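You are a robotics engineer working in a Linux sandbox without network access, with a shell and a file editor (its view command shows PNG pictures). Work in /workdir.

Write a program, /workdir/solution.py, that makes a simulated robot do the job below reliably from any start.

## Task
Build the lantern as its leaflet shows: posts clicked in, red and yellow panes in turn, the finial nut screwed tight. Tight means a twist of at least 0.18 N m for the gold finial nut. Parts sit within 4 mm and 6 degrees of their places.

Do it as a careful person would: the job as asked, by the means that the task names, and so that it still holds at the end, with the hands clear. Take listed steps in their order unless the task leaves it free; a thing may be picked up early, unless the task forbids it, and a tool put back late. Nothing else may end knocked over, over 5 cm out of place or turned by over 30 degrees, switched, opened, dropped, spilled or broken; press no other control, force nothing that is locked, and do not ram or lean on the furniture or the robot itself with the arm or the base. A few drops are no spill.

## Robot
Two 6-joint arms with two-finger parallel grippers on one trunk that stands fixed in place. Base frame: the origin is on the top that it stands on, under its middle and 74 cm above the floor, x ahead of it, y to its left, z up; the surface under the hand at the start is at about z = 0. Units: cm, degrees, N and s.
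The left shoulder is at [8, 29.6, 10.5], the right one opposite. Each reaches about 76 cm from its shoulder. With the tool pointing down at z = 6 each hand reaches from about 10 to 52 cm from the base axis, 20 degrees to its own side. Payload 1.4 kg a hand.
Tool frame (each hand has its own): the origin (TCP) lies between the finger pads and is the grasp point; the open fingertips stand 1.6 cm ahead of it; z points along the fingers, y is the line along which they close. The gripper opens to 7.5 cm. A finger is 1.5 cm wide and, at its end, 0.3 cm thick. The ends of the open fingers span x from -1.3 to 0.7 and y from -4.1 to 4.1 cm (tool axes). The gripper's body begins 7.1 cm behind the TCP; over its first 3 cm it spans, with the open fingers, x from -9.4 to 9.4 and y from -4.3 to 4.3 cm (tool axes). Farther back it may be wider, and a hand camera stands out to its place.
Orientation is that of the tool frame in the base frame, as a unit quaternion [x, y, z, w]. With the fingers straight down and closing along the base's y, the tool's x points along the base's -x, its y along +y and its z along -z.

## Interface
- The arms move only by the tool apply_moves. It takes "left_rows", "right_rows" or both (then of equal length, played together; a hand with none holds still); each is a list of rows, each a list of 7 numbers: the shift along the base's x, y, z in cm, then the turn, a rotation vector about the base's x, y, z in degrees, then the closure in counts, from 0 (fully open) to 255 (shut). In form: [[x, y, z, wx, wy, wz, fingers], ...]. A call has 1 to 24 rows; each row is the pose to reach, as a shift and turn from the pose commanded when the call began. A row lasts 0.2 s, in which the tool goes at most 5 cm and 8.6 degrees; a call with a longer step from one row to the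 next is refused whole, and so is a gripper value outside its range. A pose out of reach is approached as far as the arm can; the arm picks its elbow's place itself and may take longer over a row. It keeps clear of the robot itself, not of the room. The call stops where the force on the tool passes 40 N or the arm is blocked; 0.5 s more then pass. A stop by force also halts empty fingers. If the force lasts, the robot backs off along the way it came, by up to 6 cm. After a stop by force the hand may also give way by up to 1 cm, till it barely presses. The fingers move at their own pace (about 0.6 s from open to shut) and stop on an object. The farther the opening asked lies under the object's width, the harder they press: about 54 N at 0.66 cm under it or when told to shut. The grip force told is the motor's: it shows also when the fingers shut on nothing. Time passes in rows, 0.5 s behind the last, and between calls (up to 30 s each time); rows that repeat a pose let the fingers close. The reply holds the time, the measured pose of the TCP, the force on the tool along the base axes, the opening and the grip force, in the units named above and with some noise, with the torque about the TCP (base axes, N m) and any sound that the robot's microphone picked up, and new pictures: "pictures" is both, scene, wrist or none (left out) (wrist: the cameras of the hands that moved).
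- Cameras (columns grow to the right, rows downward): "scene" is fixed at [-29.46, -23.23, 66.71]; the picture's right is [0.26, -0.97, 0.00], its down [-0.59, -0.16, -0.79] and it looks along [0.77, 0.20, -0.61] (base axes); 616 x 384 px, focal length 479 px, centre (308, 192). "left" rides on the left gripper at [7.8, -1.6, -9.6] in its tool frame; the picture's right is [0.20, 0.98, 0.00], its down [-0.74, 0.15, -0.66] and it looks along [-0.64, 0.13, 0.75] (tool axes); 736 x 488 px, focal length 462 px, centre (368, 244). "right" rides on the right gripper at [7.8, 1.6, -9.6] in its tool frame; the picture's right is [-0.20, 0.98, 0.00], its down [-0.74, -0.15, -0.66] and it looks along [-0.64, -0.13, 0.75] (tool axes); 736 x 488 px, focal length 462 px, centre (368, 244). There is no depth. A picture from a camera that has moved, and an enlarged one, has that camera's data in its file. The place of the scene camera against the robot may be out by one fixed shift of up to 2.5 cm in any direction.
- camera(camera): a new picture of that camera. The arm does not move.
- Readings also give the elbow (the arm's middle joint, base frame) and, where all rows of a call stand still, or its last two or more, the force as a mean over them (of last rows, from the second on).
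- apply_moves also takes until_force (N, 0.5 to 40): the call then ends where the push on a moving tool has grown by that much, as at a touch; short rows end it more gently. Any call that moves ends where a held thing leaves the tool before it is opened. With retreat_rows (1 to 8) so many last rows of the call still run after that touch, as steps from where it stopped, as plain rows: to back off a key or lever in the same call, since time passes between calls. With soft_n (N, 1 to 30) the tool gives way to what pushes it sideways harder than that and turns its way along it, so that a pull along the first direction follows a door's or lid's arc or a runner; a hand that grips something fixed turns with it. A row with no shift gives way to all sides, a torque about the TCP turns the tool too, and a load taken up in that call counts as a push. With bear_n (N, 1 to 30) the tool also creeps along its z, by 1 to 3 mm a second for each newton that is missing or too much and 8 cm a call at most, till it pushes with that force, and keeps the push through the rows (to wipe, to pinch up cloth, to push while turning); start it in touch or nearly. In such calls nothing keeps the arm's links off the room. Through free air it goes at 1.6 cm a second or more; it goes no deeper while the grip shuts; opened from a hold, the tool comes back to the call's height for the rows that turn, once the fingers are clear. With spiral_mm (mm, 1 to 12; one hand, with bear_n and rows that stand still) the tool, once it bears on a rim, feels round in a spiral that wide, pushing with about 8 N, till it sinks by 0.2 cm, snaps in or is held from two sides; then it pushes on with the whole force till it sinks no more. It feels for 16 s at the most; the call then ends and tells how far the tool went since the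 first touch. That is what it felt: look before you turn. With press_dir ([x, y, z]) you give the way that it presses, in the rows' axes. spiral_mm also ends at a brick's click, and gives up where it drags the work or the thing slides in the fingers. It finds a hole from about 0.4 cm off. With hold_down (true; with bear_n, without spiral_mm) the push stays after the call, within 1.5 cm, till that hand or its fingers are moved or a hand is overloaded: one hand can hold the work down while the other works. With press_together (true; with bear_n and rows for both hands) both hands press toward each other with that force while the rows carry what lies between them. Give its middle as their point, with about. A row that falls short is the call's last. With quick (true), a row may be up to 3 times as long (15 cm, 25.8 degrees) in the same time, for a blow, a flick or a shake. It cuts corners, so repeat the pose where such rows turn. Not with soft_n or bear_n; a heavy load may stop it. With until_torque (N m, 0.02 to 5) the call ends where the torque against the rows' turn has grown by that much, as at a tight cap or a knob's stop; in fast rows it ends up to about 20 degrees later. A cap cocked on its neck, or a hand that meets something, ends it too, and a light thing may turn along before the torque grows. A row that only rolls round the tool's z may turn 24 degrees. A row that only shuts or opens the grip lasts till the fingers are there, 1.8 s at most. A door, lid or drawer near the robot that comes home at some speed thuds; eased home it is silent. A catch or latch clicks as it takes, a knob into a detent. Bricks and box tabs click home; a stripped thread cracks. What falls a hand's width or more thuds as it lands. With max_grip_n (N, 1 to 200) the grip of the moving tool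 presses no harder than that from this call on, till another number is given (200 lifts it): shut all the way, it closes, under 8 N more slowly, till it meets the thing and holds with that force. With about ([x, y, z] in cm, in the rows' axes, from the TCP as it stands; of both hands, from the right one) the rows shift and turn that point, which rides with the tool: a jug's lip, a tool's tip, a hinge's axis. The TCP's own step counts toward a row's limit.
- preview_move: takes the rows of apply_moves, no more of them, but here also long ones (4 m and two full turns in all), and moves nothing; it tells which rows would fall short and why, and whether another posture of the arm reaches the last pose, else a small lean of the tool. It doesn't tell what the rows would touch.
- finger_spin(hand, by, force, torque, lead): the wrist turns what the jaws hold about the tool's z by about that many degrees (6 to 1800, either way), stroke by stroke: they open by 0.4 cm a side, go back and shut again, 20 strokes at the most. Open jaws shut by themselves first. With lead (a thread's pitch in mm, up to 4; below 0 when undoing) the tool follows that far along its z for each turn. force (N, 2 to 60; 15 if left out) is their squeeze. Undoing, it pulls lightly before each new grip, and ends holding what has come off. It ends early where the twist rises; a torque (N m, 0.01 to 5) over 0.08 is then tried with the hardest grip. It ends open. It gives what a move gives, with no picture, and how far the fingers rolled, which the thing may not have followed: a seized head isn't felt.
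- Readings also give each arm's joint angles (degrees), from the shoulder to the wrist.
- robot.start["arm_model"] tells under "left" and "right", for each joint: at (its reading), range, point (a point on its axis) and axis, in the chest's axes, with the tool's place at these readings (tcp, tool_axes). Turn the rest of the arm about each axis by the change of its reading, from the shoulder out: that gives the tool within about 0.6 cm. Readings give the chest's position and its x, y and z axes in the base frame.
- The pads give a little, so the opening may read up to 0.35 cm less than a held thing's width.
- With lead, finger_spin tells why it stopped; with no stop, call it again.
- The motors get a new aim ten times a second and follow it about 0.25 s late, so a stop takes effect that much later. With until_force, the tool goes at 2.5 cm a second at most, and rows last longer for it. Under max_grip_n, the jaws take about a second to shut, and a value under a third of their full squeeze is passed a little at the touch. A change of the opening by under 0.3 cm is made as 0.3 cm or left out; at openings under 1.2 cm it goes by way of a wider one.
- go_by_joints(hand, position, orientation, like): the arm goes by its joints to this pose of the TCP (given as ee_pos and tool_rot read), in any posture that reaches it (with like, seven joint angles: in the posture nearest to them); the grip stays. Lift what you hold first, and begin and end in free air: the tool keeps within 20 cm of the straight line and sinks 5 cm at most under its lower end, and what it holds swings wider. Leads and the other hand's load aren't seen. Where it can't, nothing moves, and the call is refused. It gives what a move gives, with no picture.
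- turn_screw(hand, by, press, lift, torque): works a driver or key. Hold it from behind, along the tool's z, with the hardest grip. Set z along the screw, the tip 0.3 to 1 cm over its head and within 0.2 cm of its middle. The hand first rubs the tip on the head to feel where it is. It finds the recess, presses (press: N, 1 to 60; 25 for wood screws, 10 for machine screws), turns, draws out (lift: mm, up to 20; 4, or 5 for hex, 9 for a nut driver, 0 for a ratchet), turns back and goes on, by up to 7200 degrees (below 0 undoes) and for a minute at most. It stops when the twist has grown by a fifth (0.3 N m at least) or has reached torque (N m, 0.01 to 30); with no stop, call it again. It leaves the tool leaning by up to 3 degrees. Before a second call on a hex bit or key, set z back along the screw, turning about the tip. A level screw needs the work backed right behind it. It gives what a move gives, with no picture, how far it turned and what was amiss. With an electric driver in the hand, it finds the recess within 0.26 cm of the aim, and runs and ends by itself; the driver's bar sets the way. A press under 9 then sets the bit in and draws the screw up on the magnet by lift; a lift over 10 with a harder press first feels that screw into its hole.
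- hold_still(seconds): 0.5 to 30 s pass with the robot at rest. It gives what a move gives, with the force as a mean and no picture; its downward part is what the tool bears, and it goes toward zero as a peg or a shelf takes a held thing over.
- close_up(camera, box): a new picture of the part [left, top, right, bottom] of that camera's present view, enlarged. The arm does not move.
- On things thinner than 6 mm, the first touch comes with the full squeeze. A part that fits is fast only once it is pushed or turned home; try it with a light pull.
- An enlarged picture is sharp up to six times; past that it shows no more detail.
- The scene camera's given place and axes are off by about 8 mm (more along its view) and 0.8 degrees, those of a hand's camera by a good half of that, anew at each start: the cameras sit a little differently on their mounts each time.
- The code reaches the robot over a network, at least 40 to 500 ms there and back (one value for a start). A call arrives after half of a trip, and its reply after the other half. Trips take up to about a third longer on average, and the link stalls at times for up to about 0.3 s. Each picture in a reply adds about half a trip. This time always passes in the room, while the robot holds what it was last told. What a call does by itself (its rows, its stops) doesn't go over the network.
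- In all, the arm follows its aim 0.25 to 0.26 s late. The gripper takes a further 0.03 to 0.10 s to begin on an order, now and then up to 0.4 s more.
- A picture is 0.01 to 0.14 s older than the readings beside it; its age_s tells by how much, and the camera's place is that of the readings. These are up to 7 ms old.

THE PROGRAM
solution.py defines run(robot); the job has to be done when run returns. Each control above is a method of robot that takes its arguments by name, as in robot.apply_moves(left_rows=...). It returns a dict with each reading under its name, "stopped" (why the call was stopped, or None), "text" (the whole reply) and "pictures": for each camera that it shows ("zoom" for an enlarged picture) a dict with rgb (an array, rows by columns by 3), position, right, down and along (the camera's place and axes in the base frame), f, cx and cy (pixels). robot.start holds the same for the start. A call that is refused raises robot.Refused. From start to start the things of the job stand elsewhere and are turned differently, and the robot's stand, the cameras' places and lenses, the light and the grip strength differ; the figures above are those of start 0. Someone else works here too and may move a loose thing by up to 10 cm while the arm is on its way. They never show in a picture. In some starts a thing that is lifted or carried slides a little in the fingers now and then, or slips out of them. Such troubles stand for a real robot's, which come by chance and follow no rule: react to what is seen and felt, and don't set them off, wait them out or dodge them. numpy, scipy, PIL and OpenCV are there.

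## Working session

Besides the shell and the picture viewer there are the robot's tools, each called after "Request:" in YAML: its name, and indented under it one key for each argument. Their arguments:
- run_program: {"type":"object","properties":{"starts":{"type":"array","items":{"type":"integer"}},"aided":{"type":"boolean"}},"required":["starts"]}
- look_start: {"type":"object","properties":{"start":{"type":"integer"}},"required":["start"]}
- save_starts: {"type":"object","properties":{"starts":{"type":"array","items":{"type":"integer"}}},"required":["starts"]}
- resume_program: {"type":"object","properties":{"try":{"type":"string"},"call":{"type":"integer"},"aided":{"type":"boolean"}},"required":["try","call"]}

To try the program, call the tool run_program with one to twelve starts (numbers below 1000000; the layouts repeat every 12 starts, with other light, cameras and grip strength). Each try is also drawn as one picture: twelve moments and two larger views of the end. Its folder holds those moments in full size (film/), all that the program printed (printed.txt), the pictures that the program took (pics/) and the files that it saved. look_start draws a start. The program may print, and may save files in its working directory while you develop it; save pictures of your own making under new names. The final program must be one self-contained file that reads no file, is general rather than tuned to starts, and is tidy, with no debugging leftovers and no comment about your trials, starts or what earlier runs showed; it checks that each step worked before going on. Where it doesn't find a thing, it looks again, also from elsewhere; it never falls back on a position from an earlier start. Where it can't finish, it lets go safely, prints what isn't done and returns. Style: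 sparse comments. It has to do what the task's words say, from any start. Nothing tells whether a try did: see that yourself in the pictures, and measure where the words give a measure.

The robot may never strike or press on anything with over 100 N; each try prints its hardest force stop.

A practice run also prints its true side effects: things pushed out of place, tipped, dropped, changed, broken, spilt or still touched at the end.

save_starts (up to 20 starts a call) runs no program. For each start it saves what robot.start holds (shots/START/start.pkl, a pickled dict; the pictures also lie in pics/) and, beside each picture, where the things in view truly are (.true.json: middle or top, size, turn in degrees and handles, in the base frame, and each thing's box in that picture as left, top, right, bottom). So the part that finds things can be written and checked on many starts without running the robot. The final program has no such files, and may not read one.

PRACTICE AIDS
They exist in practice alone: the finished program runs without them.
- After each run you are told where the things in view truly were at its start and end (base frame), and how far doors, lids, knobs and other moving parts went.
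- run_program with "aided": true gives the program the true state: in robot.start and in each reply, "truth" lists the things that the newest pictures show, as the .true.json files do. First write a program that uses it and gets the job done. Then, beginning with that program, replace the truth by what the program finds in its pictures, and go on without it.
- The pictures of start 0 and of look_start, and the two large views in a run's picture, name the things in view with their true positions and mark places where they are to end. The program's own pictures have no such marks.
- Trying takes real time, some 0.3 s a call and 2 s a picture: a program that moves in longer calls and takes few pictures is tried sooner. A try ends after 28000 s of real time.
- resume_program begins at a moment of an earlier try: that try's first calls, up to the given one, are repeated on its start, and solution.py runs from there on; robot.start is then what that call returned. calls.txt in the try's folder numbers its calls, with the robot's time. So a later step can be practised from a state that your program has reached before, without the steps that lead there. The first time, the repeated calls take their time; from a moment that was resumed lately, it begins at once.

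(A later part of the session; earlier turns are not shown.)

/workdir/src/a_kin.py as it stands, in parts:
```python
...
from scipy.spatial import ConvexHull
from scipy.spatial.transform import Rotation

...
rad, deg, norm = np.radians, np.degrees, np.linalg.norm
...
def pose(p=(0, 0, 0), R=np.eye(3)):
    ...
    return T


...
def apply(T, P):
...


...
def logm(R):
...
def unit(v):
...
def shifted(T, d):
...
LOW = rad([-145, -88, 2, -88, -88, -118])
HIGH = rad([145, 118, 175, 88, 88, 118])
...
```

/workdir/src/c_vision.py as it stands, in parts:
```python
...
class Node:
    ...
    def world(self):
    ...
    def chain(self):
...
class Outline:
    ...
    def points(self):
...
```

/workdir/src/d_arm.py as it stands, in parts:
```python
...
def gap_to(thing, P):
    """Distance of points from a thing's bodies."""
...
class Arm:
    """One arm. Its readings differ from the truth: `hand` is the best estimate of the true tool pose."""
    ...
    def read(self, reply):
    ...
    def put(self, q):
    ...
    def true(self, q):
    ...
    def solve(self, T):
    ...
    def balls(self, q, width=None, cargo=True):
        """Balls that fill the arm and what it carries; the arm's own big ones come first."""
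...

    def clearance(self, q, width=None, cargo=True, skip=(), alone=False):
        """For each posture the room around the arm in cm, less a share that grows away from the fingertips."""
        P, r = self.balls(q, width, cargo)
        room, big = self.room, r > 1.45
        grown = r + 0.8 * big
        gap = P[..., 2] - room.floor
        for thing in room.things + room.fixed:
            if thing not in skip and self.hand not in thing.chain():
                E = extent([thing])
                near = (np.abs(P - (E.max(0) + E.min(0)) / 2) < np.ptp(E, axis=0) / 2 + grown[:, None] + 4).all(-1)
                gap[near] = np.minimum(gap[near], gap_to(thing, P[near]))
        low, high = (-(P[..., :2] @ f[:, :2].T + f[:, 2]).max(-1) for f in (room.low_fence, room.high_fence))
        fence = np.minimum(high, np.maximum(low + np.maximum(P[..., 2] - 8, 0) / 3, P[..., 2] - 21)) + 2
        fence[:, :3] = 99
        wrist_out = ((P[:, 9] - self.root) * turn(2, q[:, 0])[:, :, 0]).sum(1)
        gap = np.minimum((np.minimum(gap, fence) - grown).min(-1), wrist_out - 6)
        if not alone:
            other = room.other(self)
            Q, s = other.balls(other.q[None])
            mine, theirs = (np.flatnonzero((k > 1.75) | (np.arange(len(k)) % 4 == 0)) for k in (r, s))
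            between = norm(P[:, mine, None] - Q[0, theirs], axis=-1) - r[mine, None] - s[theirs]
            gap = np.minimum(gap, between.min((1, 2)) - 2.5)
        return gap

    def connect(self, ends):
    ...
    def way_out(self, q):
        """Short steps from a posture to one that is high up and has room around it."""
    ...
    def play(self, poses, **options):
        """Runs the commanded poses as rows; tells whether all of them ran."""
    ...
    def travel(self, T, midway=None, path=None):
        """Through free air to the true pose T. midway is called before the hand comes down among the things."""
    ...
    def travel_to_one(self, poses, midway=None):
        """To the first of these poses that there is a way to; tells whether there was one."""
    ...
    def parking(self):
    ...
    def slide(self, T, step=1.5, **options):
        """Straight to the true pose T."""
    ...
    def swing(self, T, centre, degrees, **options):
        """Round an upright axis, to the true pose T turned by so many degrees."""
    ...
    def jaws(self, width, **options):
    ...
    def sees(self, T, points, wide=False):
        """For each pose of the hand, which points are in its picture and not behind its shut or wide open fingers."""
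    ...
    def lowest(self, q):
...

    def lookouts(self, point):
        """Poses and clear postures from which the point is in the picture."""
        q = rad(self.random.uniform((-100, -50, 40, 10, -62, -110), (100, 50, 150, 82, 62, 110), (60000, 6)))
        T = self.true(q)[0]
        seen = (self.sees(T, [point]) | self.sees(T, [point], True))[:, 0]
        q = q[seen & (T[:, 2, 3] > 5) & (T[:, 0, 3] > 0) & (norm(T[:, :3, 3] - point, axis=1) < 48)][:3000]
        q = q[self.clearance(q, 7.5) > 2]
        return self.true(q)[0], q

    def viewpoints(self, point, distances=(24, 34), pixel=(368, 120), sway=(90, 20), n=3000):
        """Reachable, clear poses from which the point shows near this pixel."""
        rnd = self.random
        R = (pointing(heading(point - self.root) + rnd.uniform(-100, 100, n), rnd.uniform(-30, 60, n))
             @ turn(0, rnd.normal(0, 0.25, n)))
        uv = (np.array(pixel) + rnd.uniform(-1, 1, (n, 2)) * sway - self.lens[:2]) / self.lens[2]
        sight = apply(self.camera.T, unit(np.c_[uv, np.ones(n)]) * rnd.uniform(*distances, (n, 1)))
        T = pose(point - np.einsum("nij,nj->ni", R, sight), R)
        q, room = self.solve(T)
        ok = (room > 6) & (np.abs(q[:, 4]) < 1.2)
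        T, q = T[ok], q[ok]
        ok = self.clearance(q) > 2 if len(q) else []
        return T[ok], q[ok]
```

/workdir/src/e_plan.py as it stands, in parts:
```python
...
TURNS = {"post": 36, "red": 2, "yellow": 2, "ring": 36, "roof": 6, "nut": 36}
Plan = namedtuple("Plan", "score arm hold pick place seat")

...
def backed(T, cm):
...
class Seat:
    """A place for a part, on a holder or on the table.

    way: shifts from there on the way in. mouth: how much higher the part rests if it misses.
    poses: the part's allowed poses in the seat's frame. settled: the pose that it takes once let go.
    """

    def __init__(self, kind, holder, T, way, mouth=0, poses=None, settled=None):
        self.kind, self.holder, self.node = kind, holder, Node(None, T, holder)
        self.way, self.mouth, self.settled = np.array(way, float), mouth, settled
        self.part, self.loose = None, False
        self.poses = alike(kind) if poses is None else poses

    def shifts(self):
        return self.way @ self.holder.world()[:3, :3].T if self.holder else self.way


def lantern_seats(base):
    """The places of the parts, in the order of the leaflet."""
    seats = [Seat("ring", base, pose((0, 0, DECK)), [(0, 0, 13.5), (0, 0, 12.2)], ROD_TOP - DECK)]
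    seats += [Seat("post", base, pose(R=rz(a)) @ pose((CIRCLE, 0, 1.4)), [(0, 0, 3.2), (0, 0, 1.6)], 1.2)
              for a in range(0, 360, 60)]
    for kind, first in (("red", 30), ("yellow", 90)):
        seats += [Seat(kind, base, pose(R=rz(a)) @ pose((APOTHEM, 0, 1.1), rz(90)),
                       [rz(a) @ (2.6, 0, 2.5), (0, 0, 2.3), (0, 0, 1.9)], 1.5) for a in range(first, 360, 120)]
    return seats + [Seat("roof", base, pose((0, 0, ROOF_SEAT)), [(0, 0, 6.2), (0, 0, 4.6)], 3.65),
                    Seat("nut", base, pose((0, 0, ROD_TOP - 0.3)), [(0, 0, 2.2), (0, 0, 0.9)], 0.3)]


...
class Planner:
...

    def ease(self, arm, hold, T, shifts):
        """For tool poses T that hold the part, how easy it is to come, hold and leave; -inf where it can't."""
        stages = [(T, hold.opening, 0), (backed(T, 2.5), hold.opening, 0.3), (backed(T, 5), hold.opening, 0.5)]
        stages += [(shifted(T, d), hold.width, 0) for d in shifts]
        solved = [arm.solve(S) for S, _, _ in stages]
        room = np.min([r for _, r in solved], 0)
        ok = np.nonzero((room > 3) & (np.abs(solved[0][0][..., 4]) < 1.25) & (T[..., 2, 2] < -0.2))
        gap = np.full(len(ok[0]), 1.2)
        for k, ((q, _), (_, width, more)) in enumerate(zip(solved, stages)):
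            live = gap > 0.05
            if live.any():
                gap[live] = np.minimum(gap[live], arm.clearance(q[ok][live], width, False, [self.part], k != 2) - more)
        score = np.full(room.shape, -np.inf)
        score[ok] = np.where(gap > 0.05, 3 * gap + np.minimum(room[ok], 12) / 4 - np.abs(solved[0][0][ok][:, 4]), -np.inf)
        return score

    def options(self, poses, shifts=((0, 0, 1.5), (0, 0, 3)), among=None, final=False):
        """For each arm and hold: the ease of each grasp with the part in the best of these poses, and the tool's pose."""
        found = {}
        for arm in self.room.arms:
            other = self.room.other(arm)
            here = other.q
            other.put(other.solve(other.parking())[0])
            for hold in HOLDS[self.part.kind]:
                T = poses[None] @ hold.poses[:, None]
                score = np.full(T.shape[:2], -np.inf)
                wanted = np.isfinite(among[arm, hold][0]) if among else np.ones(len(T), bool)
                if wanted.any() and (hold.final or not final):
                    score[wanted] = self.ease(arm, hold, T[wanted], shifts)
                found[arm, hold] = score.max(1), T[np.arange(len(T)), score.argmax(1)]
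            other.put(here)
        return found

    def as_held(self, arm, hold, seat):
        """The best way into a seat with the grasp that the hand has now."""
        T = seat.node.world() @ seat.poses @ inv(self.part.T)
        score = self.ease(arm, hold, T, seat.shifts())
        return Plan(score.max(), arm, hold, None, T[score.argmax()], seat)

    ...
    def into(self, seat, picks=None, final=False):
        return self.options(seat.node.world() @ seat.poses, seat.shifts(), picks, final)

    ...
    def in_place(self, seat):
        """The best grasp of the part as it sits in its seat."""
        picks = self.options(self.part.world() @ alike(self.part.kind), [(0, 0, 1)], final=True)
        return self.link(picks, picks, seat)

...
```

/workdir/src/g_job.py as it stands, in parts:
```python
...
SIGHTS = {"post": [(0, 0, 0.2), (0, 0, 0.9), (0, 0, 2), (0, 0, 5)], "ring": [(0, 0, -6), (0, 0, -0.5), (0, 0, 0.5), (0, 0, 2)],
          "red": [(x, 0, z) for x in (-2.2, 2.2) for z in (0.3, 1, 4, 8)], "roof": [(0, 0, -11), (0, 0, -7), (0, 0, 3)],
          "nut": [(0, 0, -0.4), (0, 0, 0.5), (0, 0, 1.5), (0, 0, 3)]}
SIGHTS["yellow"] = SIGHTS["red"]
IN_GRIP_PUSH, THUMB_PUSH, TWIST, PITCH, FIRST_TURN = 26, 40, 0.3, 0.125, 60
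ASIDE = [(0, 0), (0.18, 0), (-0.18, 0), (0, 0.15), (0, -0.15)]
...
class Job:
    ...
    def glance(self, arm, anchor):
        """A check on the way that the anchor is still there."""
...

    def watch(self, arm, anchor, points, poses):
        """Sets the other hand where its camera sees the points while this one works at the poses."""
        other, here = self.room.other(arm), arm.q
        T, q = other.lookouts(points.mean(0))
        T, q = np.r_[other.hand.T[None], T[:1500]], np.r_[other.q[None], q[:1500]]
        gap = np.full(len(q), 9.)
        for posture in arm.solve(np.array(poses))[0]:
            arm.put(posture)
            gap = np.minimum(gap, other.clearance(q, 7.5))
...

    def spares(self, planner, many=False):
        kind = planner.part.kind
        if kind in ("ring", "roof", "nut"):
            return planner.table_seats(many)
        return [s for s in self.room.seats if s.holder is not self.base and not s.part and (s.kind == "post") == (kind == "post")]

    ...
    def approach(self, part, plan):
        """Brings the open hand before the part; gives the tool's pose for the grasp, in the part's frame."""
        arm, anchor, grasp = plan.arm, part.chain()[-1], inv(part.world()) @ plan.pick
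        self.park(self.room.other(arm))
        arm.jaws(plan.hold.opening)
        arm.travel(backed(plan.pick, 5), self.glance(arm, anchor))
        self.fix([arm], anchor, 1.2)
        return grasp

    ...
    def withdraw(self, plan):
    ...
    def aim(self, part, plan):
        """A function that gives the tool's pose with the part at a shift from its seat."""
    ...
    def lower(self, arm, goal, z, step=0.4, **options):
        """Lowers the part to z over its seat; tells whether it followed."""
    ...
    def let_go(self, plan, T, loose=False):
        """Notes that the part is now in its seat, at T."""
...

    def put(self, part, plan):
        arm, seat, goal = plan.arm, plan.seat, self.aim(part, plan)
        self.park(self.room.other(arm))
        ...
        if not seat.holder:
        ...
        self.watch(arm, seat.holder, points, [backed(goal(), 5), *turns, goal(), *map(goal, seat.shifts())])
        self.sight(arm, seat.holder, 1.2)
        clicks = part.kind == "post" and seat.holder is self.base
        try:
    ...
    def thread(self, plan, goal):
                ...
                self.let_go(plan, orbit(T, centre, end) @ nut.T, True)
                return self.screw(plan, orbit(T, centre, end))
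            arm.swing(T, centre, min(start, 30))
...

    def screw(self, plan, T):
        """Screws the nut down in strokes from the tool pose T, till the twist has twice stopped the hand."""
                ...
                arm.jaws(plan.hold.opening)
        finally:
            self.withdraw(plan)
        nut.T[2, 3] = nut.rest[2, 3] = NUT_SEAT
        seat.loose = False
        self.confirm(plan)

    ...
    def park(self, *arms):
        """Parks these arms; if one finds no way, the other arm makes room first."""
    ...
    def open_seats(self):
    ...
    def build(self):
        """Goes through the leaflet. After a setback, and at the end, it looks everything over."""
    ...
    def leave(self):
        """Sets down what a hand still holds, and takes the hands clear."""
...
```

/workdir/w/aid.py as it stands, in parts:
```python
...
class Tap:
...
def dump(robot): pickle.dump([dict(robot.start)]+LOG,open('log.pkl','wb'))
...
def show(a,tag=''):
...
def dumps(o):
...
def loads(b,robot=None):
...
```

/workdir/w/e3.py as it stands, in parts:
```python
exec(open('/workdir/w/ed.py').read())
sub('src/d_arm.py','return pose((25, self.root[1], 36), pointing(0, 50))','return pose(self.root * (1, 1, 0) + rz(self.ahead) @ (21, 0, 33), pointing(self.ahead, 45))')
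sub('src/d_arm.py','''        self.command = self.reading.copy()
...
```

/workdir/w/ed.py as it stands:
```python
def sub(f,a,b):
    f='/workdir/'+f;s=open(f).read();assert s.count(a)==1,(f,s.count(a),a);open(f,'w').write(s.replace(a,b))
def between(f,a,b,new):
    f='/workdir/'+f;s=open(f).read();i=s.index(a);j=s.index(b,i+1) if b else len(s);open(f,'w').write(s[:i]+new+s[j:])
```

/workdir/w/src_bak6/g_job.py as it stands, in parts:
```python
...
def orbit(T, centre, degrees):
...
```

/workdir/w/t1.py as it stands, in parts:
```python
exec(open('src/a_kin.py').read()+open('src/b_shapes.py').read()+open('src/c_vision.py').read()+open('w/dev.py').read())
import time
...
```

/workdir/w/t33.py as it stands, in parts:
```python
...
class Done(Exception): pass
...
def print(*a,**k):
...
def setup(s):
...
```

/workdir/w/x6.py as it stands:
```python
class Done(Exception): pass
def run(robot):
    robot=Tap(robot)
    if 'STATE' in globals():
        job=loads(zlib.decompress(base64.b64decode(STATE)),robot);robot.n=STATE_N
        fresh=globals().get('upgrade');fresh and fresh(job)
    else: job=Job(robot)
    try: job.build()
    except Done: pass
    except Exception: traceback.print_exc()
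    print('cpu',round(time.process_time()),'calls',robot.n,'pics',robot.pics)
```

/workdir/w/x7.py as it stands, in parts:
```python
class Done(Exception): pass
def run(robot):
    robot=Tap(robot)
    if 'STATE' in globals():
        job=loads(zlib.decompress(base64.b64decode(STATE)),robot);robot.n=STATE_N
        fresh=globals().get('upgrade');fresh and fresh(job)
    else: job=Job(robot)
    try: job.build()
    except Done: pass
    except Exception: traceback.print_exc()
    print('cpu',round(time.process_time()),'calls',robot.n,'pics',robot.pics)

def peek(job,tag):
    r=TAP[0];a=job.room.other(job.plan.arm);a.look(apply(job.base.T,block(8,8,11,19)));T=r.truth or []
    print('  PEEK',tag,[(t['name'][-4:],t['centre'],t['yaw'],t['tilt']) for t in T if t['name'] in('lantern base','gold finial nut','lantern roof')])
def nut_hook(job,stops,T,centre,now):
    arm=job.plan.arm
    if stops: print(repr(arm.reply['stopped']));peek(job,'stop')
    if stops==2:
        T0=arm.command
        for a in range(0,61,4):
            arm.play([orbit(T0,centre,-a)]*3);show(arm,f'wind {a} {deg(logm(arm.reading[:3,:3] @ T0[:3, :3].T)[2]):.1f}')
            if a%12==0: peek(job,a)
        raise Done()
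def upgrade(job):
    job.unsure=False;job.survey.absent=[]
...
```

```bash
cd /workdir; cat > w/e1.py <<'E'
exec(open('w/ed.py').read())
sub('src/d_arm.py','''    def clearance(self, q, width=None, cargo=True, skip=(), alone=False):
        """For each posture the room around the arm in cm, less a share that grows away from the fingertips."""
''','''    def clearance(self, q, width=None, cargo=True, skip=(), beside=None):
        """For each posture the room around the arm in cm, less a share that grows away from the fingertips.

        beside: postures of the other arm to reckon with, if not its present one.
        """
''')
between('src/d_arm.py','        if not alone:','        return gap\n','''        other = room.other(self)
        for posture in [other.q] if beside is None else beside:
            Q, s = other.balls(posture[None])
            mine, theirs = (np.flatnonzero((k > 1.75) | (np.arange(len(k)) % 4 == 0)) for k in (r, s))
            between = cdist(P[:, mine].reshape(-1, 3), Q[0, theirs]) - s[theirs]
            gap = np.minimum(gap, (between.min(1).reshape(len(q), -1) - r[mine]).min(1) - 2.5)
''')
sub('src/a_kin.py','from scipy.spatial.transform','from scipy.spatial.distance import cdist\nfrom scipy.spatial.transform')
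between('src/d_arm.py','    def lookouts(self, point):','    def viewpoints(','''    def lookouts(self, point):
        """Some postures from which the point is in the picture."""
        q = rad(self.random.uniform((-100, -50, 40, 10, -62, -110), (100, 50, 150, 82, 62, 110), (30000, 6)))
        T = self.true(q)[0]
        seen = (self.sees(T, [point]) | self.sees(T, [point], True))[:, 0]
        return q[seen & (T[:, 2, 3] > 5) & (T[:, 0, 3] > 0) & (norm(T[:, :3, 3] - point, axis=1) < 48)][:2000]

''')
sub('src/e_plan.py','''[self.part], k != 2) - more)''','''[self.part], parked[:k == 2]) - more)''')
sub('src/e_plan.py','''        solved = [arm.solve(S) for S, _, _ in stages]
''','''        solved, other = [arm.solve(S) for S, _, _ in stages], self.room.other(arm)
        parked = [other.solve(other.parking())[0]]
''')
sub('src/e_plan.py','''            other = self.room.other(arm)
            here = other.q
            other.put(other.solve(other.parking())[0])
''','')
sub('src/e_plan.py','''            other.put(here)
''','')
between('src/g_job.py','    def watch(self','    def spares(','''    def vantage(self, arm, work, q, points):
        """Rates postures q of the other arm for watching the points while this arm goes through the postures work."""
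        other = self.room.other(arm)
        T, gap = other.true(q)[0], other.clearance(q, 7.5, beside=[*work, arm.q])
        eye = (T @ other.camera.T)[:, :3, 3]
        shut, wide = other.sees(T, points), other.sees(T, points, True)
        shown = np.where((wide.sum(1) > shut.sum(1))[:, None], wide, shut)
        sight = points + unit(eye[:, None] - points)[:, None] * np.arange(1, 22, 0.4)[:, None, None]
        B, r = arm.balls(work[-1:], cargo=False)
        coarse = sight[:, ::2]
        shown &= (cdist(coarse.reshape(-1, 3), B[0]) > r + 0.2).all(1).reshape(coarse.shape[:3]).all(1)
        for thing in self.room.things:
            if arm.hand not in thing.chain() and norm(thing.place - points[0]) < 30:
                shown &= (gap_to(thing, sight) > 0.1).all(1) | (gap_to(thing, points) < 0)
        way, across = unit(points.mean(0) - eye), arm.true(work[-1])[0][:3, 1]
        score = (8 * shown.mean(1) + 4 * np.minimum(np.abs(way @ across), 0.8) - norm(points.mean(0) - eye, axis=1) / 20
                 - 2 * np.abs(way[:, 2] + 0.55) + np.minimum(gap, 3.5) / 2 + np.minimum(other.lowest(q), 16) / 5
                 - 2 * np.maximum(np.abs(q[:, 0]) - 1, 0))
        return score - (gap < 2) * (14 - 3 * gap), gap > 1.8

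    def watch(self, arm, anchor, points, poses):
        """Sets the other hand where its camera sees the points while this one works at the poses."""
        other, work = self.room.other(arm), arm.solve(np.array(poses))[0]
        q = other.lookouts(points.mean(0))
        q = np.r_[other.q[None], q[np.argsort(-other.clearance(q, 7.5, beside=work[-1:]))[:200]]]
        score, safe = self.vantage(arm, work, q, points)
        for scatter in (0.2, 0.15, 0.1):
            more = np.repeat(q[np.argsort(-score)[:15]], 10, 0) + other.random.normal(0, scatter, (150, 6))
            more = np.clip(more, np.maximum(LOW + 0.1, (-2, -2, 0.6, 0, -1.15, -2)), np.minimum(HIGH - 0.1, (2, 2, 3, 2, 1.15, 2)))
            q, score, safe = (np.concatenate(x) for x in zip((q, score, safe), (more, *self.vantage(arm, work, more, points))))
        order = np.argsort(-score)
        T = other.true(q[order[safe[order]]])[0]
        print("  watch", len(T), score.max().round(1), (T[:1] @ other.camera.T)[:, :3, 3].round(), deg(q[order[0]]).round())  #D
        if other.travel_to_one(T, self.glance(other, anchor)):
            if other.sees(other.hand.T, points, True).sum() > other.sees(other.hand.T, points).sum():
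                other.jaws(7.5)

''')
E
python3 w/e1.py; (python3 w/t33.py 8 > w/o1.txt 2>&1 &  python3 w/t33.py 3 > w/o2.txt 2>&1; wait); cat w/o1.txt w/o2.txt
```

```text
== layout 8
RING  [ 16.1 -10.5   2.6] 8.4 left lean 40.0 40.0
  watch 195 14.2 [[ 19. -33.  22.]] [  6. -17. 108.  82.  31. -55.]
POST  [16.1 -3.3  1.4] 13.1 left lean 10.0 10.0
  watch 254 13.5 [[ 42. -25.  26.]] [  24.    8.   82.   77.   15. -102.]
POST  [ 9.8 -6.9  1.4] 12.5 left lean 10.0 10.0
  watch 308 13.8 [[40. -9. 31.]] [ 12.  10.  91.  77.  35. 112.]
POST  [  9.8 -14.1   1.4] 12.4 left lean 20.0 20.0
  watch 127 13.2 [[ 34. -21.  29.]] [ -9. -15. 118.  78.  36. 112.]
POST  [ 16.1 -17.7   1.4] 12.0 left lean 25.0 25.0
  watch 93 12.2 [[ 36. -20.  33.]] [ -7.  -7. 102.  78.  28.  98.]
POST  [ 22.4 -14.1   1.4] 12.5 left lean 20.0 20.0
  watch 105 12.6 [[ 45. -18.  30.]] [ -1.  10.  92.  69.  32. 112.]
POST  [22.4 -6.9  1.4] 12.8 left lean 15.0 15.0
  watch 144 12.4 [[40. -8. 31.]] [12. 26. 73. 82. 38. 79.]
RED  [13.  -5.1  1.1] 11.3 right lean 20.0 20.0
  watch 329 13.7 [[ 8. 22. 25.]] [-29. -23. 123.  77. -37.  -7.]
RED  [ 13.  -15.9   1.1] 7.7 right lean 5.0 5.0
Setback: no clear way for the right arm
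  watch 544 13.7 [[28. 15. 32.]] [-58. -16.  91.  82. -14. 102.]
RED  [ 22.4 -10.5   1.1] 9.8 right lean 10.0 10.0
  watch 436 13.3 [[46. 14. 21.]] [-24.  -3. 114.  18. -51. 102.]
YELLOW  [  9.8 -10.5   1.1] 8.8 right lean 15.0 15.0
  watch 477 13.4 [[38.  6. 32.]] [-46.  13.  60.  82. -34. 105.]
YELLOW  [ 19.2 -15.9   1.1] 10.1 right lean 20.0 20.0
  watch 530 14.0 [[ 7. 11. 30.]] [-54. -15. 107.  57. -39. -34.]
YELLOW  [19.2 -5.1  1.1] 8.1 right lean 25.0 25.0
  watch 356 14.1 [[35. 25. 26.]] [-20.  -9.  93.  70. -39.  91.]
ROOF  [ 16.1 -10.5   9.9] 12.3 right lean 20.0 20.0
  watch 458 10.9 [[ 9. 15. 27.]] [-45. -13. 108.  71. -30. -22.]
NUT DETOUR [40. -4.  0.] 0.9 left lean 34.0 34.0
NUT DETOUR [ 38. -12.   0.] 7.8 right lean 41.0 34.0
NUT  [ 16.1 -10.5  14. ] 9.9 left lean 25.0 25.0
  watch 171 12.6 [[ 35. -25.  24.]] [-13.  -7. 130.  77.  56. 111.]
  REACH left -8.2 withdraw slide
Setback: no clear way for the right arm
  REACH left -7.4 park travel
  strokes -65 65 [ 16.1 -10.5  13.8]
cpu 94 calls 335 t 677
== layout 3
RING  [27.  -8.   2.6] 8.7 left lean 25.0 25.0
  watch 195 14.3 [[ 39. -32.  26.]] [  8.  -7.  96.  61.  30. -95.]
POST  [ 23.  -14.    1.4] 12.4 left lean 20.0 20.0
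  watch 93 11.8 [[ 44. -37.  31.]] [   7.   10.   74.   82.    2. -112.]
POST  [ 30.2 -14.5   1.4] 11.8 left lean 30.0 30.0
  watch 115 11.6 [[  1. -19.  16.]] [ 86. -25. 127.  78. -34.  57.]
POST  [34.2 -8.5  1.4] 12.1 left lean 20.0 20.0
  watch 186 13.9 [[ 21. -36.  22.]] [ -8. -13. 104.  73.  27. -45.]
POST  [31.  -2.   1.4] 12.8 left lean 15.0 15.0
  watch 344 13.9 [[  9. -17.  20.]] [ 71. -18. 111.  77. -45.  38.]
POST  [23.8 -1.5  1.4] 13.2 left lean 10.0 10.0
  watch 240 12.8 [[ 15. -34.  23.]] [ -2. -25. 111.  82.  29. -47.]
POST  [19.8 -7.5  1.4] 12.8 left lean 15.0 15.0
  watch 190 13.3 [[ 47. -11.  29.]] [  7.  25.  77.  82.  39. 108.]
RED  [ 26.6 -14.2   1.1] 11.5 right lean 10.0 10.0
  watch 557 13.9 [[11. 11. 23.]] [-54. -13. 112.  42. -46.  -7.]
RED  [32.6 -5.3  1.1] 9.0 right lean 25.0 25.0
  watch 450 14.0 [[52. 21. 26.]] [-16.   5.  96.  32. -45. 112.]
RED DETOUR [ 34.3 -26.3   0.5] 10.0 right lean 20.0 20.0
  watch 593 13.0 [[24.  7. 27.]] [-59.  15.  66.  70. -10.  29.]
RED  [21.8 -4.5  1.1] 11.6 right lean 10.0 10.0
  watch 292 13.6 [[10. 25. 23.]] [ -4. -18. 128.  81. -62.  18.]
YELLOW  [ 32.2 -11.5   1.1] 10.8 right lean 20.0 20.0
  watch 559 13.9 [[10.  8. 30.]] [-54. -12.  93.  66.  -8. -38.]
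YELLOW  [27.4 -1.8  1.1] 9.9 right lean 10.0 10.0
  watch 229 14.1 [[35. 30. 25.]] [-11.  -8.  93.  71. -37.  87.]
YELLOW DETOUR [ 41.8 -26.7   0.5] 6.9 right lean 30.0 30.0
  watch 597 12.9 [[27.  6. 20.]] [-34.  13.  95.  30. -42. -19.]
YELLOW  [ 21.4 -10.7   1.1] 10.2 right lean 10.0 10.0
  watch 492 13.3 [[37. 16. 32.]] [-37.  -8.  86.  67. -30. 104.]
ROOF  [27.  -8.   9.9] 12.4 right lean 20.0 20.0
  watch 445 11.4 [[13. 20. 25.]] [-57. -14. 103.  76.  21.  -2.]
NUT DETOUR [44.  6.  0.] 2.4 left lean 9.0 9.0
NUT DETOUR [ 50. -10.   0.] 6.6 left lean 31.0 44.0
NUT  [27. -8. 14.] 10.2 right lean 20.0 20.0
  watch 484 13.2 [[29. 23. 22.]] [-22.   6.  88.  72. -33.  41.]
  strokes -20 110 [27.   -8.   13.65]
cpu 44 calls 344 t 652
```

```bash
cd /workdir; cat > w/t37.py <<'E'
__name__='x';exec(open('w/t33.py').read())
import sys
_r=Arm.route;N=[0]
def route(a,goal):
    try: return _r(a,goal)
    except Trouble:
        names=[f.name for f in traceback.extract_stack()][-5:]
        print('from',deg(a.q).round(),a.hand.place,'to',deg(goal).round(),a.true(goal)[0][:3,3],a.true(goal)[0][:3,2],a.clearance(np.array([a.q,goal])),names)
        for q in (a.q,goal):
            w=a.way_out(q);print(len(w),a.clearance(w),a.lowest(w),deg(w[-1]).round())
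        pickle.dump((dumps(job),a.name,goal),open(f'w/route{s}_{N[0]}.pkl','wb'));N[0]+=1
        raise
Arm.route=route
for s in map(int,sys.argv[1:]):
    job=setup(s)
    try: job.build()
    except Done: pass
E
python3 w/t37.py 8 2>&1 | grep -v watch
```

```text
RING  [ 16.1 -10.5   2.6] 8.4 left lean 40.0 40.0
POST  [16.1 -3.3  1.4] 13.1 left lean 10.0 10.0
POST  [ 9.8 -6.9  1.4] 12.5 left lean 10.0 10.0
POST  [  9.8 -14.1   1.4] 12.4 left lean 20.0 20.0
POST  [ 16.1 -17.7   1.4] 12.0 left lean 25.0 25.0
3 [0.08 2.03 2.64] [18.36 18.24 18.44] [ -1. -25.  81.  81.   1. -13.]
4 [2.04 2.19 2.36 2.56] [19.34 19.53 19.44 19.32] [ -7. -14. 103.  78.  29.  94.]
3 [0.08 2.27 2.72] [18.36 18.3  18.52] [  1. -24.  81.  82.  -2. -13.]
3 [2.34 2.49 2.67] [19.4  19.3  19.17] [-12. -16. 101.  73.  46. 106.]
3 [0.08 2.05 2.59] [18.36 18.26 18.39] [ -1. -26.  80.  83.   1. -13.]
2 [2.44 2.64] [19.37 19.24] [-10. -15. 100.  74.  -5.  90.]
3 [0.08 2.08 2.72] [18.36 18.32 18.52] [ -1. -24.  80.  78.  -2. -14.]
1 [2.99] [18.79] [ -7. -21.  86.  76.  -1.  98.]
POST  [ 22.4 -14.1   1.4] 12.5 left lean 20.0 20.0
POST  [22.4 -6.9  1.4] 12.8 left lean 15.0 15.0
RED  [13.  -5.1  1.1] 11.3 right lean 20.0 20.0
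RED  [ 13.  -15.9   1.1] 7.7 right lean 5.0 5.0
RED  [ 22.4 -10.5   1.1] 9.8 right lean 10.0 10.0
YELLOW  [  9.8 -10.5   1.1] 8.8 right lean 15.0 15.0
YELLOW  [ 19.2 -15.9   1.1] 10.1 right lean 20.0 20.0
YELLOW  [19.2 -5.1  1.1] 8.1 right lean 25.0 25.0
ROOF  [ 16.1 -10.5   9.9] 12.3 right lean 20.0 20.0
NUT DETOUR [40. -4.  0.] 0.9 left lean 34.0 34.0
NUT DETOUR [ 38. -12.   0.] 7.8 right lean 41.0 34.0
NUT  [ 16.1 -10.5  14. ] 9.9 left lean 25.0 25.0
  strokes 0 85 [ 16.1 -10.5  13.8]
```

```bash
cd /workdir; cat > w/e1.py <<'E'
exec(open('w/ed.py').read())
sub('src/e_plan.py','''    poses: the part's allowed poses in the seat's frame. settled: the pose that it takes once let go.
    """

    def __init__(self, kind, holder, T, way, mouth=0, poses=None, settled=None):''','''    poses: the part's allowed poses in the seat's frame. settled: the pose that it takes once let go.
    turns: angles through which the hand has to turn the part there.
    """

    def __init__(self, kind, holder, T, way, mouth=0, poses=None, settled=None, turns=()):''')
sub('src/e_plan.py','''self.settled = np.array(way, float), mouth, settled''','''self.settled, self.turns = np.array(way, float), mouth, settled, turns''')
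sub('src/e_plan.py','''if self.holder else self.way

''','''if self.holder else self.way

    def moves(self):
        return [*pose(self.shifts()), *(orbit(np.eye(4), self.node.place, a) for a in self.turns)]

''')
sub('src/e_plan.py','''[(0, 0, 2.2), (0, 0, 0.9)], 0.3)]''','''[(0, 0, 2.2), (0, 0, 0.9)], 0.3,
                         turns=(30, -30, -FIRST_TURN))]''')
sub('src/e_plan.py','''Plan = namedtuple(''','''FIRST_TURN, LIFTS = 60, pose([(0, 0, 1.5), (0, 0, 3)])
Plan = namedtuple(''')
sub('src/e_plan.py','''def ease(self, arm, hold, T, shifts):''','''def ease(self, arm, hold, T, moves):''')
sub('src/e_plan.py','''[(shifted(T, d), hold.width, 0) for d in shifts]''','''[(move @ T, hold.width, 0) for move in moves]''')
sub('src/e_plan.py','''shifts=((0, 0, 1.5), (0, 0, 3)), among''','''moves=LIFTS, among''')
sub('src/e_plan.py','''T[wanted], shifts)''','''T[wanted], moves)''')
sub('src/e_plan.py','''self.ease(arm, hold, T, seat.shifts())''','''self.ease(arm, hold, T, seat.moves())''')
sub('src/e_plan.py','''seat.poses, seat.shifts(), picks''','''seat.poses, seat.moves(), picks''')
sub('src/e_plan.py','''[(0, 0, 1)], final=True)''','''seat.moves()[1:], final=True)''')
sub('src/g_job.py','''IN_GRIP_PUSH, THUMB_PUSH, TWIST, PITCH, FIRST_TURN = 26, 40, 0.3, 0.125, 60''','''IN_GRIP_PUSH, THUMB_PUSH, TWIST, PITCH = 26, 40, 0.3, 0.125''')
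between('src/g_job.py','''    def put(self''','''        self.sight(arm, seat.holder, 1.2)''','''    def set_down(self, part, plan):
        arm, seat, goal = plan.arm, plan.seat, self.aim(part, plan)
        self.park(self.room.other(arm))
        arm.travel(goal(seat.shifts()[0]))
        arm.slide(goal(seat.shifts()[-1]))
        self.lower(arm, goal, -0.15, 0.3)
        self.let_go(plan, goal() @ part.T if seat.settled is None else seat.node.world() @ seat.settled)
        self.withdraw(plan)

    def put(self, part, plan):
        arm, seat, goal = plan.arm, plan.seat, self.aim(part, plan)
        if not seat.holder:
            return self.set_down(part, plan)
        points = apply(seat.node.world(), np.array(SIGHTS[part.kind]) + (0, 0, seat.mouth))
        self.watch(arm, seat.holder, points, [backed(goal(), 5), *(move @ goal() for move in seat.moves()), goal((0, 0, seat.mouth))])
        arm.travel(goal(seat.shifts()[0]), self.glance(arm, seat.holder))
''')
sub('src/g_job.py','''                return self.screw(plan, orbit(T, centre, end))''','''                return self.screw(plan, T)''')
sub('src/g_job.py','''        arm.jaws(plan.hold.opening)
        try:
            self.room.other(arm).park()
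''','''        other, level = self.room.other(arm), T
        arm.jaws(plan.hold.opening)
        try:
            other.travel_to_one(other.parking()[None])
''')
sub('src/g_job.py','''        finally:
            self.withdraw(plan)
''','''        finally:
            arm.jaws(plan.hold.opening)
            arm.swing(level, centre, 0)
            self.withdraw(plan)
''')
open('src/h_run.py','w').write('''

def run(robot):
    job = Job(robot)
    try:
        job.build()
    except (Trouble, ValueError, robot.Refused) as trouble:
        print("Giving up:", trouble)
    job.leave()
    left = [seat.kind for seat in job.open_seats()] if job.steps else ["the whole lantern"]
    print("Not done: " + ", ".join(left) if left else "The lantern is built.")
''')
open('w/x6.py','w').write('''class Done(BaseException): pass
_run=run
def run(robot):
    robot=Tap(robot)
    try:
        if 'STATE' in globals():
            job=loads(zlib.decompress(base64.b64decode(STATE)),robot);robot.n=STATE_N
            fresh=globals().get('upgrade');fresh and fresh(job)
            job.build()
        else: _run(robot)
    except Done: pass
    except Exception: traceback.print_exc()
    print('cpu',round(time.process_time()),'calls',robot.n,'pics',robot.pics,'t',robot.last['time'])
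def peek(job,tag): pass
def nut_hook(*a): pass
''')
open('w/x7.py','w').write('''
def peek(job,tag):
    r=TAP[0];a=job.room.other(job.plan.arm);r.camera(camera='scene');T=r.truth or []
    print('  PEEK',tag,[(t['name'][-4:],t['centre'],t['yaw'],t['tilt']) for t in T if t['name'] in('lantern base','gold finial nut','lantern roof')])
def nut_hook(job,stops,T,centre,now):
    arm=job.plan.arm
    if stops: print(repr(arm.reply['stopped']));peek(job,'stop')
    if stops==2:
        T0=arm.command
        for a in range(0,61,4):
            arm.play([orbit(T0,centre,-a)]*3);show(arm,f'wind {a} {deg(logm(arm.reading[:3,:3] @ T0[:3, :3].T)[2]):.1f}')
            if a%12==0: peek(job,a)
''')
E
python3 w/e1.py; (python3 w/t33.py 8 0 > w/o1.txt 2>&1 &  python3 w/t33.py 2 11 > w/o2.txt 2>&1; wait); cat w/o1.txt w/o2.txt
```

```text
== layout 8
RING  [ 16.1 -10.5   2.6] 8.4 left lean 40.0 40.0
  watch 195 14.2 [[ 28. -34.  21.]] [  5. -16. 107.  82.  35. -96.]
POST  [16.1 -3.3  1.4] 13.1 left lean 10.0 10.0
  watch 233 13.5 [[47. -7. 27.]] [ 13.  29.  73.  82.  36. 108.]
POST  [ 9.8 -6.9  1.4] 12.5 left lean 10.0 10.0
  watch 314 13.8 [[ 38. -13.  29.]] [  7.   3. 104.  78.  38. 109.]
POST  [  9.8 -14.1   1.4] 12.4 left lean 20.0 20.0
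  watch 143 13.1 [[ 33. -21.  30.]] [-10. -14. 115.  82.  32. 103.]
POST  [ 16.1 -17.7   1.4] 12.0 left lean 25.0 25.0
  watch 76 12.4 [[ 38. -23.  33.]] [-12.  -5. 108.  70.  42. 101.]
POST  [ 22.4 -14.1   1.4] 12.5 left lean 20.0 20.0
  watch 72 11.9 [[ -8. -16.  25.]] [100. -31. 116.  82. -10.  82.]
POST  [22.4 -6.9  1.4] 12.8 left lean 15.0 15.0
  watch 156 13.1 [[46. -8. 29.]] [ 12.  22.  81.  70.  34. 112.]
RED  [13.  -5.1  1.1] 11.3 right lean 20.0 20.0
  watch 343 13.8 [[13. 27. 24.]] [-29. -20. 111.  82. -27.  27.]
RED  [ 13.  -15.9   1.1] 7.7 right lean 5.0 5.0
  watch 568 12.7 [[15. 11. 27.]] [-42.   9.  99.  78. -44. -18.]
RED  [ 22.4 -10.5   1.1] 9.8 right lean 10.0 10.0
  watch 453 13.3 [[45. 11. 22.]] [-26.  -4. 121.   6. -60. 112.]
YELLOW  [  9.8 -10.5   1.1] 8.8 right lean 15.0 15.0
  watch 489 13.6 [[39.  5. 31.]] [-47.   5.  77.  62. -29. 104.]
YELLOW  [ 19.2 -15.9   1.1] 10.1 right lean 20.0 20.0
  watch 528 14.0 [[21. 12. 25.]] [-36.  15.  86.  73. -66.  13.]
YELLOW  [19.2 -5.1  1.1] 8.1 right lean 25.0 25.0
  watch 356 14.1 [[35. 25. 26.]] [-20.  -9.  93.  70. -39.  91.]
ROOF  [ 16.1 -10.5   9.9] 12.3 right lean 20.0 20.0
  watch 489 10.9 [[ 6. 18. 26.]] [-53. -18. 113.  76. -26. -15.]
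NUT DETOUR [40. -4.  0.] 0.9 left lean 34.0 34.0
NUT DETOUR [ 38. -12.   0.] 7.2 right lean 41.0 34.0
NUT  [ 16.1 -10.5  14. ] 9.1 right lean 25.0 25.0
  watch 460 13.4 [[10. 11. 28.]] [-39. -12. 119.  63. -45. -44.]
  strokes -65 65 [ 16.1 -10.5  13.8]
cpu 79 calls 323 t 655
== layout 0
RING  [ 36.1 -14.3   2.6] 9.7 right lean 25.0 25.0
  watch 304 12.7 [[ 9. 10. 45.]] [-41. -15.  70.  80. -23. -63.]
POST  [39.4 -7.9  1.4] 12.9 right lean 15.0 15.0
  watch 254 14.3 [[29. 17. 25.]] [-17.  15.  80.  69. -39.   2.]
POST  [32.2 -8.2  1.4] 13.2 right lean 10.0 10.0
  watch 461 14.4 [[18. 15. 21.]] [-27. -15. 122.  32. -56. -11.]
POST  [ 28.9 -14.7   1.4] 13.1 right lean 10.0 10.0
  watch 334 13.6 [[10. 19. 28.]] [-25. -18. 114.  82. -31. -19.]
POST  [ 32.8 -20.7   1.4] 13.1 right lean 10.0 10.0
  watch 485 14.3 [[22.  7. 25.]] [-37.   7.  94.  39. -50. -18.]
POST  [ 40.  -20.4   1.4] 12.3 right lean 10.0 10.0
  watch 440 14.4 [[40.  9. 23.]] [-46.   7.  96.  24.  -4.  65.]
POST  [ 43.3 -13.9   1.4] 9.9 left lean 45.0 45.0
  watch 340 14.3 [[ 18. -25.  24.]] [  6. -16. 108.  70.  28.  -7.]
RED  [35.8 -8.   1.1] 11.2 left lean 30.0 30.0
  watch 108 11.5 [[ 17. -33.  31.]] [ 20. -25.  94.  81.  -3. -38.]
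RED  [ 30.8 -17.7   1.1] 6.1 right lean 35.0 35.0
  watch 425 11.9 [[37. 20. 31.]] [-30.   2.  72.  82. -28.  92.]
RED DETOUR [54.3 -3.2  0.5] 2.3 right lean 65.0 65.0
  watch 468 12.6 [[34. 25. 26.]] [-22.   4.  79.  71. -26.  57.]
RED  [ 41.7 -17.1   1.1] 9.7 right lean 40.0 40.0
  watch 507 13.4 [[22.  9. 33.]] [-28.   8.  93.  76. -51. -46.]
YELLOW  [ 30.5 -11.5   1.1] 9.6 left lean 40.0 40.0
  watch 219 13.3 [[  5. -11.  28.]] [ 62. -23. 103.  82. -12.  62.]
YELLOW  [ 36.4 -20.6   1.1] 7.0 right lean 55.0 55.0
  watch 575 14.0 [[35. 11. 30.]] [-52.   8.  75.  74.  -7.  87.]
YELLOW  [ 41.4 -10.9   1.1] 9.3 left lean 45.0 45.0
  watch 349 14.3 [[ 18. -24.  26.]] [ 12. -14. 100.  74.  -1.   6.]
ROOF  [ 36.1 -14.3   9.9] 11.2 right lean 35.0 35.0
  watch 262 7.7 [[ 9. 15. 41.]] [-42. -17.  73.  72. -37. -24.]
NUT DETOUR [26. 14.  0.] 6.9 right lean 42.0 34.0
NUT  [ 36.1 -14.3  14. ] 9.7 right lean 20.0 20.0
  watch 267 12.7 [[51. 15. 30.]] [-26.   8.  84.  26. -35.  87.]
  strokes -65 65 [ 36.1 -14.3  13.8]
cpu 28 calls 326 t 584
== layout 2
RING  [20.2 -7.9  2.6] 9.3 right lean 30.0 30.0
  watch 244 13.3 [[40. 22. 37.]] [-25.  -7.  77.  69. -30. 108.]
POST  [ 24.4 -13.7   1.4] 12.5 left lean 20.0 20.0
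  watch 155 9.9 [[ 44. -17.  37.]] [-1. 16. 68. 82. 28. 97.]
POST  [27.4 -7.1  1.4] 12.8 left lean 15.0 15.0
  watch 128 13.2 [[ 20. -35.  20.]] [ -8.  -2. 107.  82.  33. -46.]
POST  [23.1 -1.3  1.4] 13.2 left lean 10.0 10.0
  watch 233 12.3 [[ 24. -35.  20.]] [ -2. -15. 108.  82.  41. -80.]
POST  [16.  -2.1  1.4] 13.1 left lean 10.0 10.0
  watch 289 12.9 [[40. -3. 30.]] [ 22.  15.  87.  70.  32. 112.]
POST  [13.  -8.7  1.4] 13.0 left lean 10.0 10.0
  watch 206 13.2 [[ 39. -13.  31.]] [  8.   2. 104.  67.  44. 112.]
POST  [ 17.3 -14.5   1.4] 12.5 left lean 20.0 20.0
  watch 114 9.9 [[ 36. -25.  30.]] [-16. -15. 120.  61.  35. 107.]
RED  [ 25.9 -10.4   1.1] 11.2 right lean 10.0 10.0
  watch 554 13.7 [[10. 15. 27.]] [-38. -13. 109.  78. -21. -30.]
RED  [19.5 -1.7  1.1] 10.7 right lean 10.0 10.0
  watch 216 14.0 [[11. 24. 24.]] [ -6. -15. 127.  82. -55.   6.]
RED  [ 15.1 -11.6   1.1] 10.2 right lean 20.0 20.0
  watch 478 13.6 [[36.  9. 33.]] [-46.  -7.  87.  64. -28. 112.]
YELLOW  [25.3 -4.2  1.1] 10.7 right lean 10.0 10.0
  watch 299 14.0 [[44. 24. 20.]] [-12.   3.  98.  59. -54. 112.]
YELLOW  [14.5 -5.4  1.1] 10.6 right lean 15.0 15.0
  watch 330 12.0 [[ 7. 23. 25.]] [-29. -23. 123.  81. -51.   6.]
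YELLOW  [ 20.9 -14.1   1.1] 6.0 right lean 30.0 30.0
  watch 528 14.1 [[18. 15. 29.]] [-26.   4. 103.  72. -66. -12.]
ROOF  [20.2 -7.9  9.9] 12.5 right lean 20.0 20.0
  watch 434 10.9 [[ 5. 19. 28.]] [-44. -22. 118.  82. -34. -23.]
NUT DETOUR [26. 10.  0.] 2.9 right lean 26.0 16.0
NUT DETOUR [26. 10.  0.] 6.3 right lean 42.0 34.0
NUT  [20.2 -7.9 14. ] 9.5 right lean 20.0 20.0
  watch 235 11.6 [[32. 30. 38.]] [-10. -11.  65.  82. -42.  82.]
  strokes -65 65 [20.2  -7.9  13.65]
cpu 39 calls 317 t 617
== layout 11
RING DETOUR [ 22. -20.   0.] 7.0 left lean 25.0 25.0
RING  [36.  -7.   2.6] 9.5 right lean 30.0 30.0
  watch 466 14.3 [[11.  2. 31.]] [-57.  -7.  89.  74.   7. -68.]
POST  [43.  -8.7  1.4] 12.8 right lean 15.0 15.0
  watch 238 14.4 [[34. 19. 24.]] [-32.  10.  80.  61. -11.  40.]
POST  [41.  -1.8  1.4] 12.7 right lean 15.0 15.0
  watch 294 14.5 [[26. 21. 22.]] [-34. -10. 104.  52.  -9.  31.]
POST  [34.  -0.1  1.4] 12.8 right lean 15.0 15.0
  watch 137 9.1 [[13. 16. 52.]] [ -1. -24.  70.  82. -39. -76.]
POST  [29.  -5.3  1.4] 13.2 right lean 10.0 10.0
  watch 186 13.7 [[20. 29. 26.]] [-20. -12. 101.  76.  -5.  30.]
POST  [ 31.  -12.2   1.4] 12.2 right lean 25.0 25.0
  watch 161 12.1 [[40. 22. 38.]] [-32.  -7.  81.  52.  -7.  90.]
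POST  [ 38.  -13.9   1.4] 12.2 right lean 25.0 25.0
  watch 232 13.0 [[38. 25. 36.]] [-25. -16.  92.  55. -20.  98.]
RED  [42.  -5.3  1.1] 10.9 left lean 35.0 35.0
  watch 505 14.0 [[ 16. -12.  27.]] [ 31. -22. 113.  44.  26.  36.]
RED  [31.5 -2.7  1.1] 7.1 right lean 30.0 30.0
  watch 348 14.3 [[15. 24. 26.]] [-14. -14. 105.  78. -26.   5.]
RED  [ 34.5 -13.1   1.1] 3.3 right lean 60.0 60.0
  watch 416 12.3 [[27. 20. 35.]] [-48.  -5.  77.  70.  13.  48.]
YELLOW  [37.5 -0.9  1.1] 8.8 left lean 45.0 45.0
  watch 402 14.3 [[ 30. -29.  27.]] [ 17.  10.  76.  82.   5. -42.]
YELLOW  [30.  -8.7  1.1] 8.3 right lean 45.0 45.0
  watch 435 12.1 [[ 9.  5. 24.]] [-57. -17. 115.  42.  -7. -52.]
YELLOW  [ 40.5 -11.3   1.1] 4.5 right lean 45.0 45.0
  watch 592 14.3 [[20.  6. 25.]] [-30.  -7. 119.  31. -37. -63.]
ROOF  [36.  -7.   9.9] 11.8 right lean 30.0 30.0
  watch 224 9.2 [[35. 26. 46.]] [-28. -17.  75.  62. -12. 105.]
NUT DETOUR [42. 16.  0.] 4.7 left lean 19.0 16.0
NUT DETOUR [34. 16.  0.] 6.8 left lean 47.0 29.0
NUT  [36. -7. 14.] 9.3 right lean 25.0 25.0
  watch 262 9.8 [[42. 21. 47.]] [-34.  11.  44.  68.   1.  94.]
Setback: no clear way for the right arm
  watch 352 13.3 [[37. 18. 19.]] [-32. -17. 124.  30. -32.  94.]
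  strokes -65 65 [36.  -7.  13.8]
cpu 37 calls 340 t 634
```

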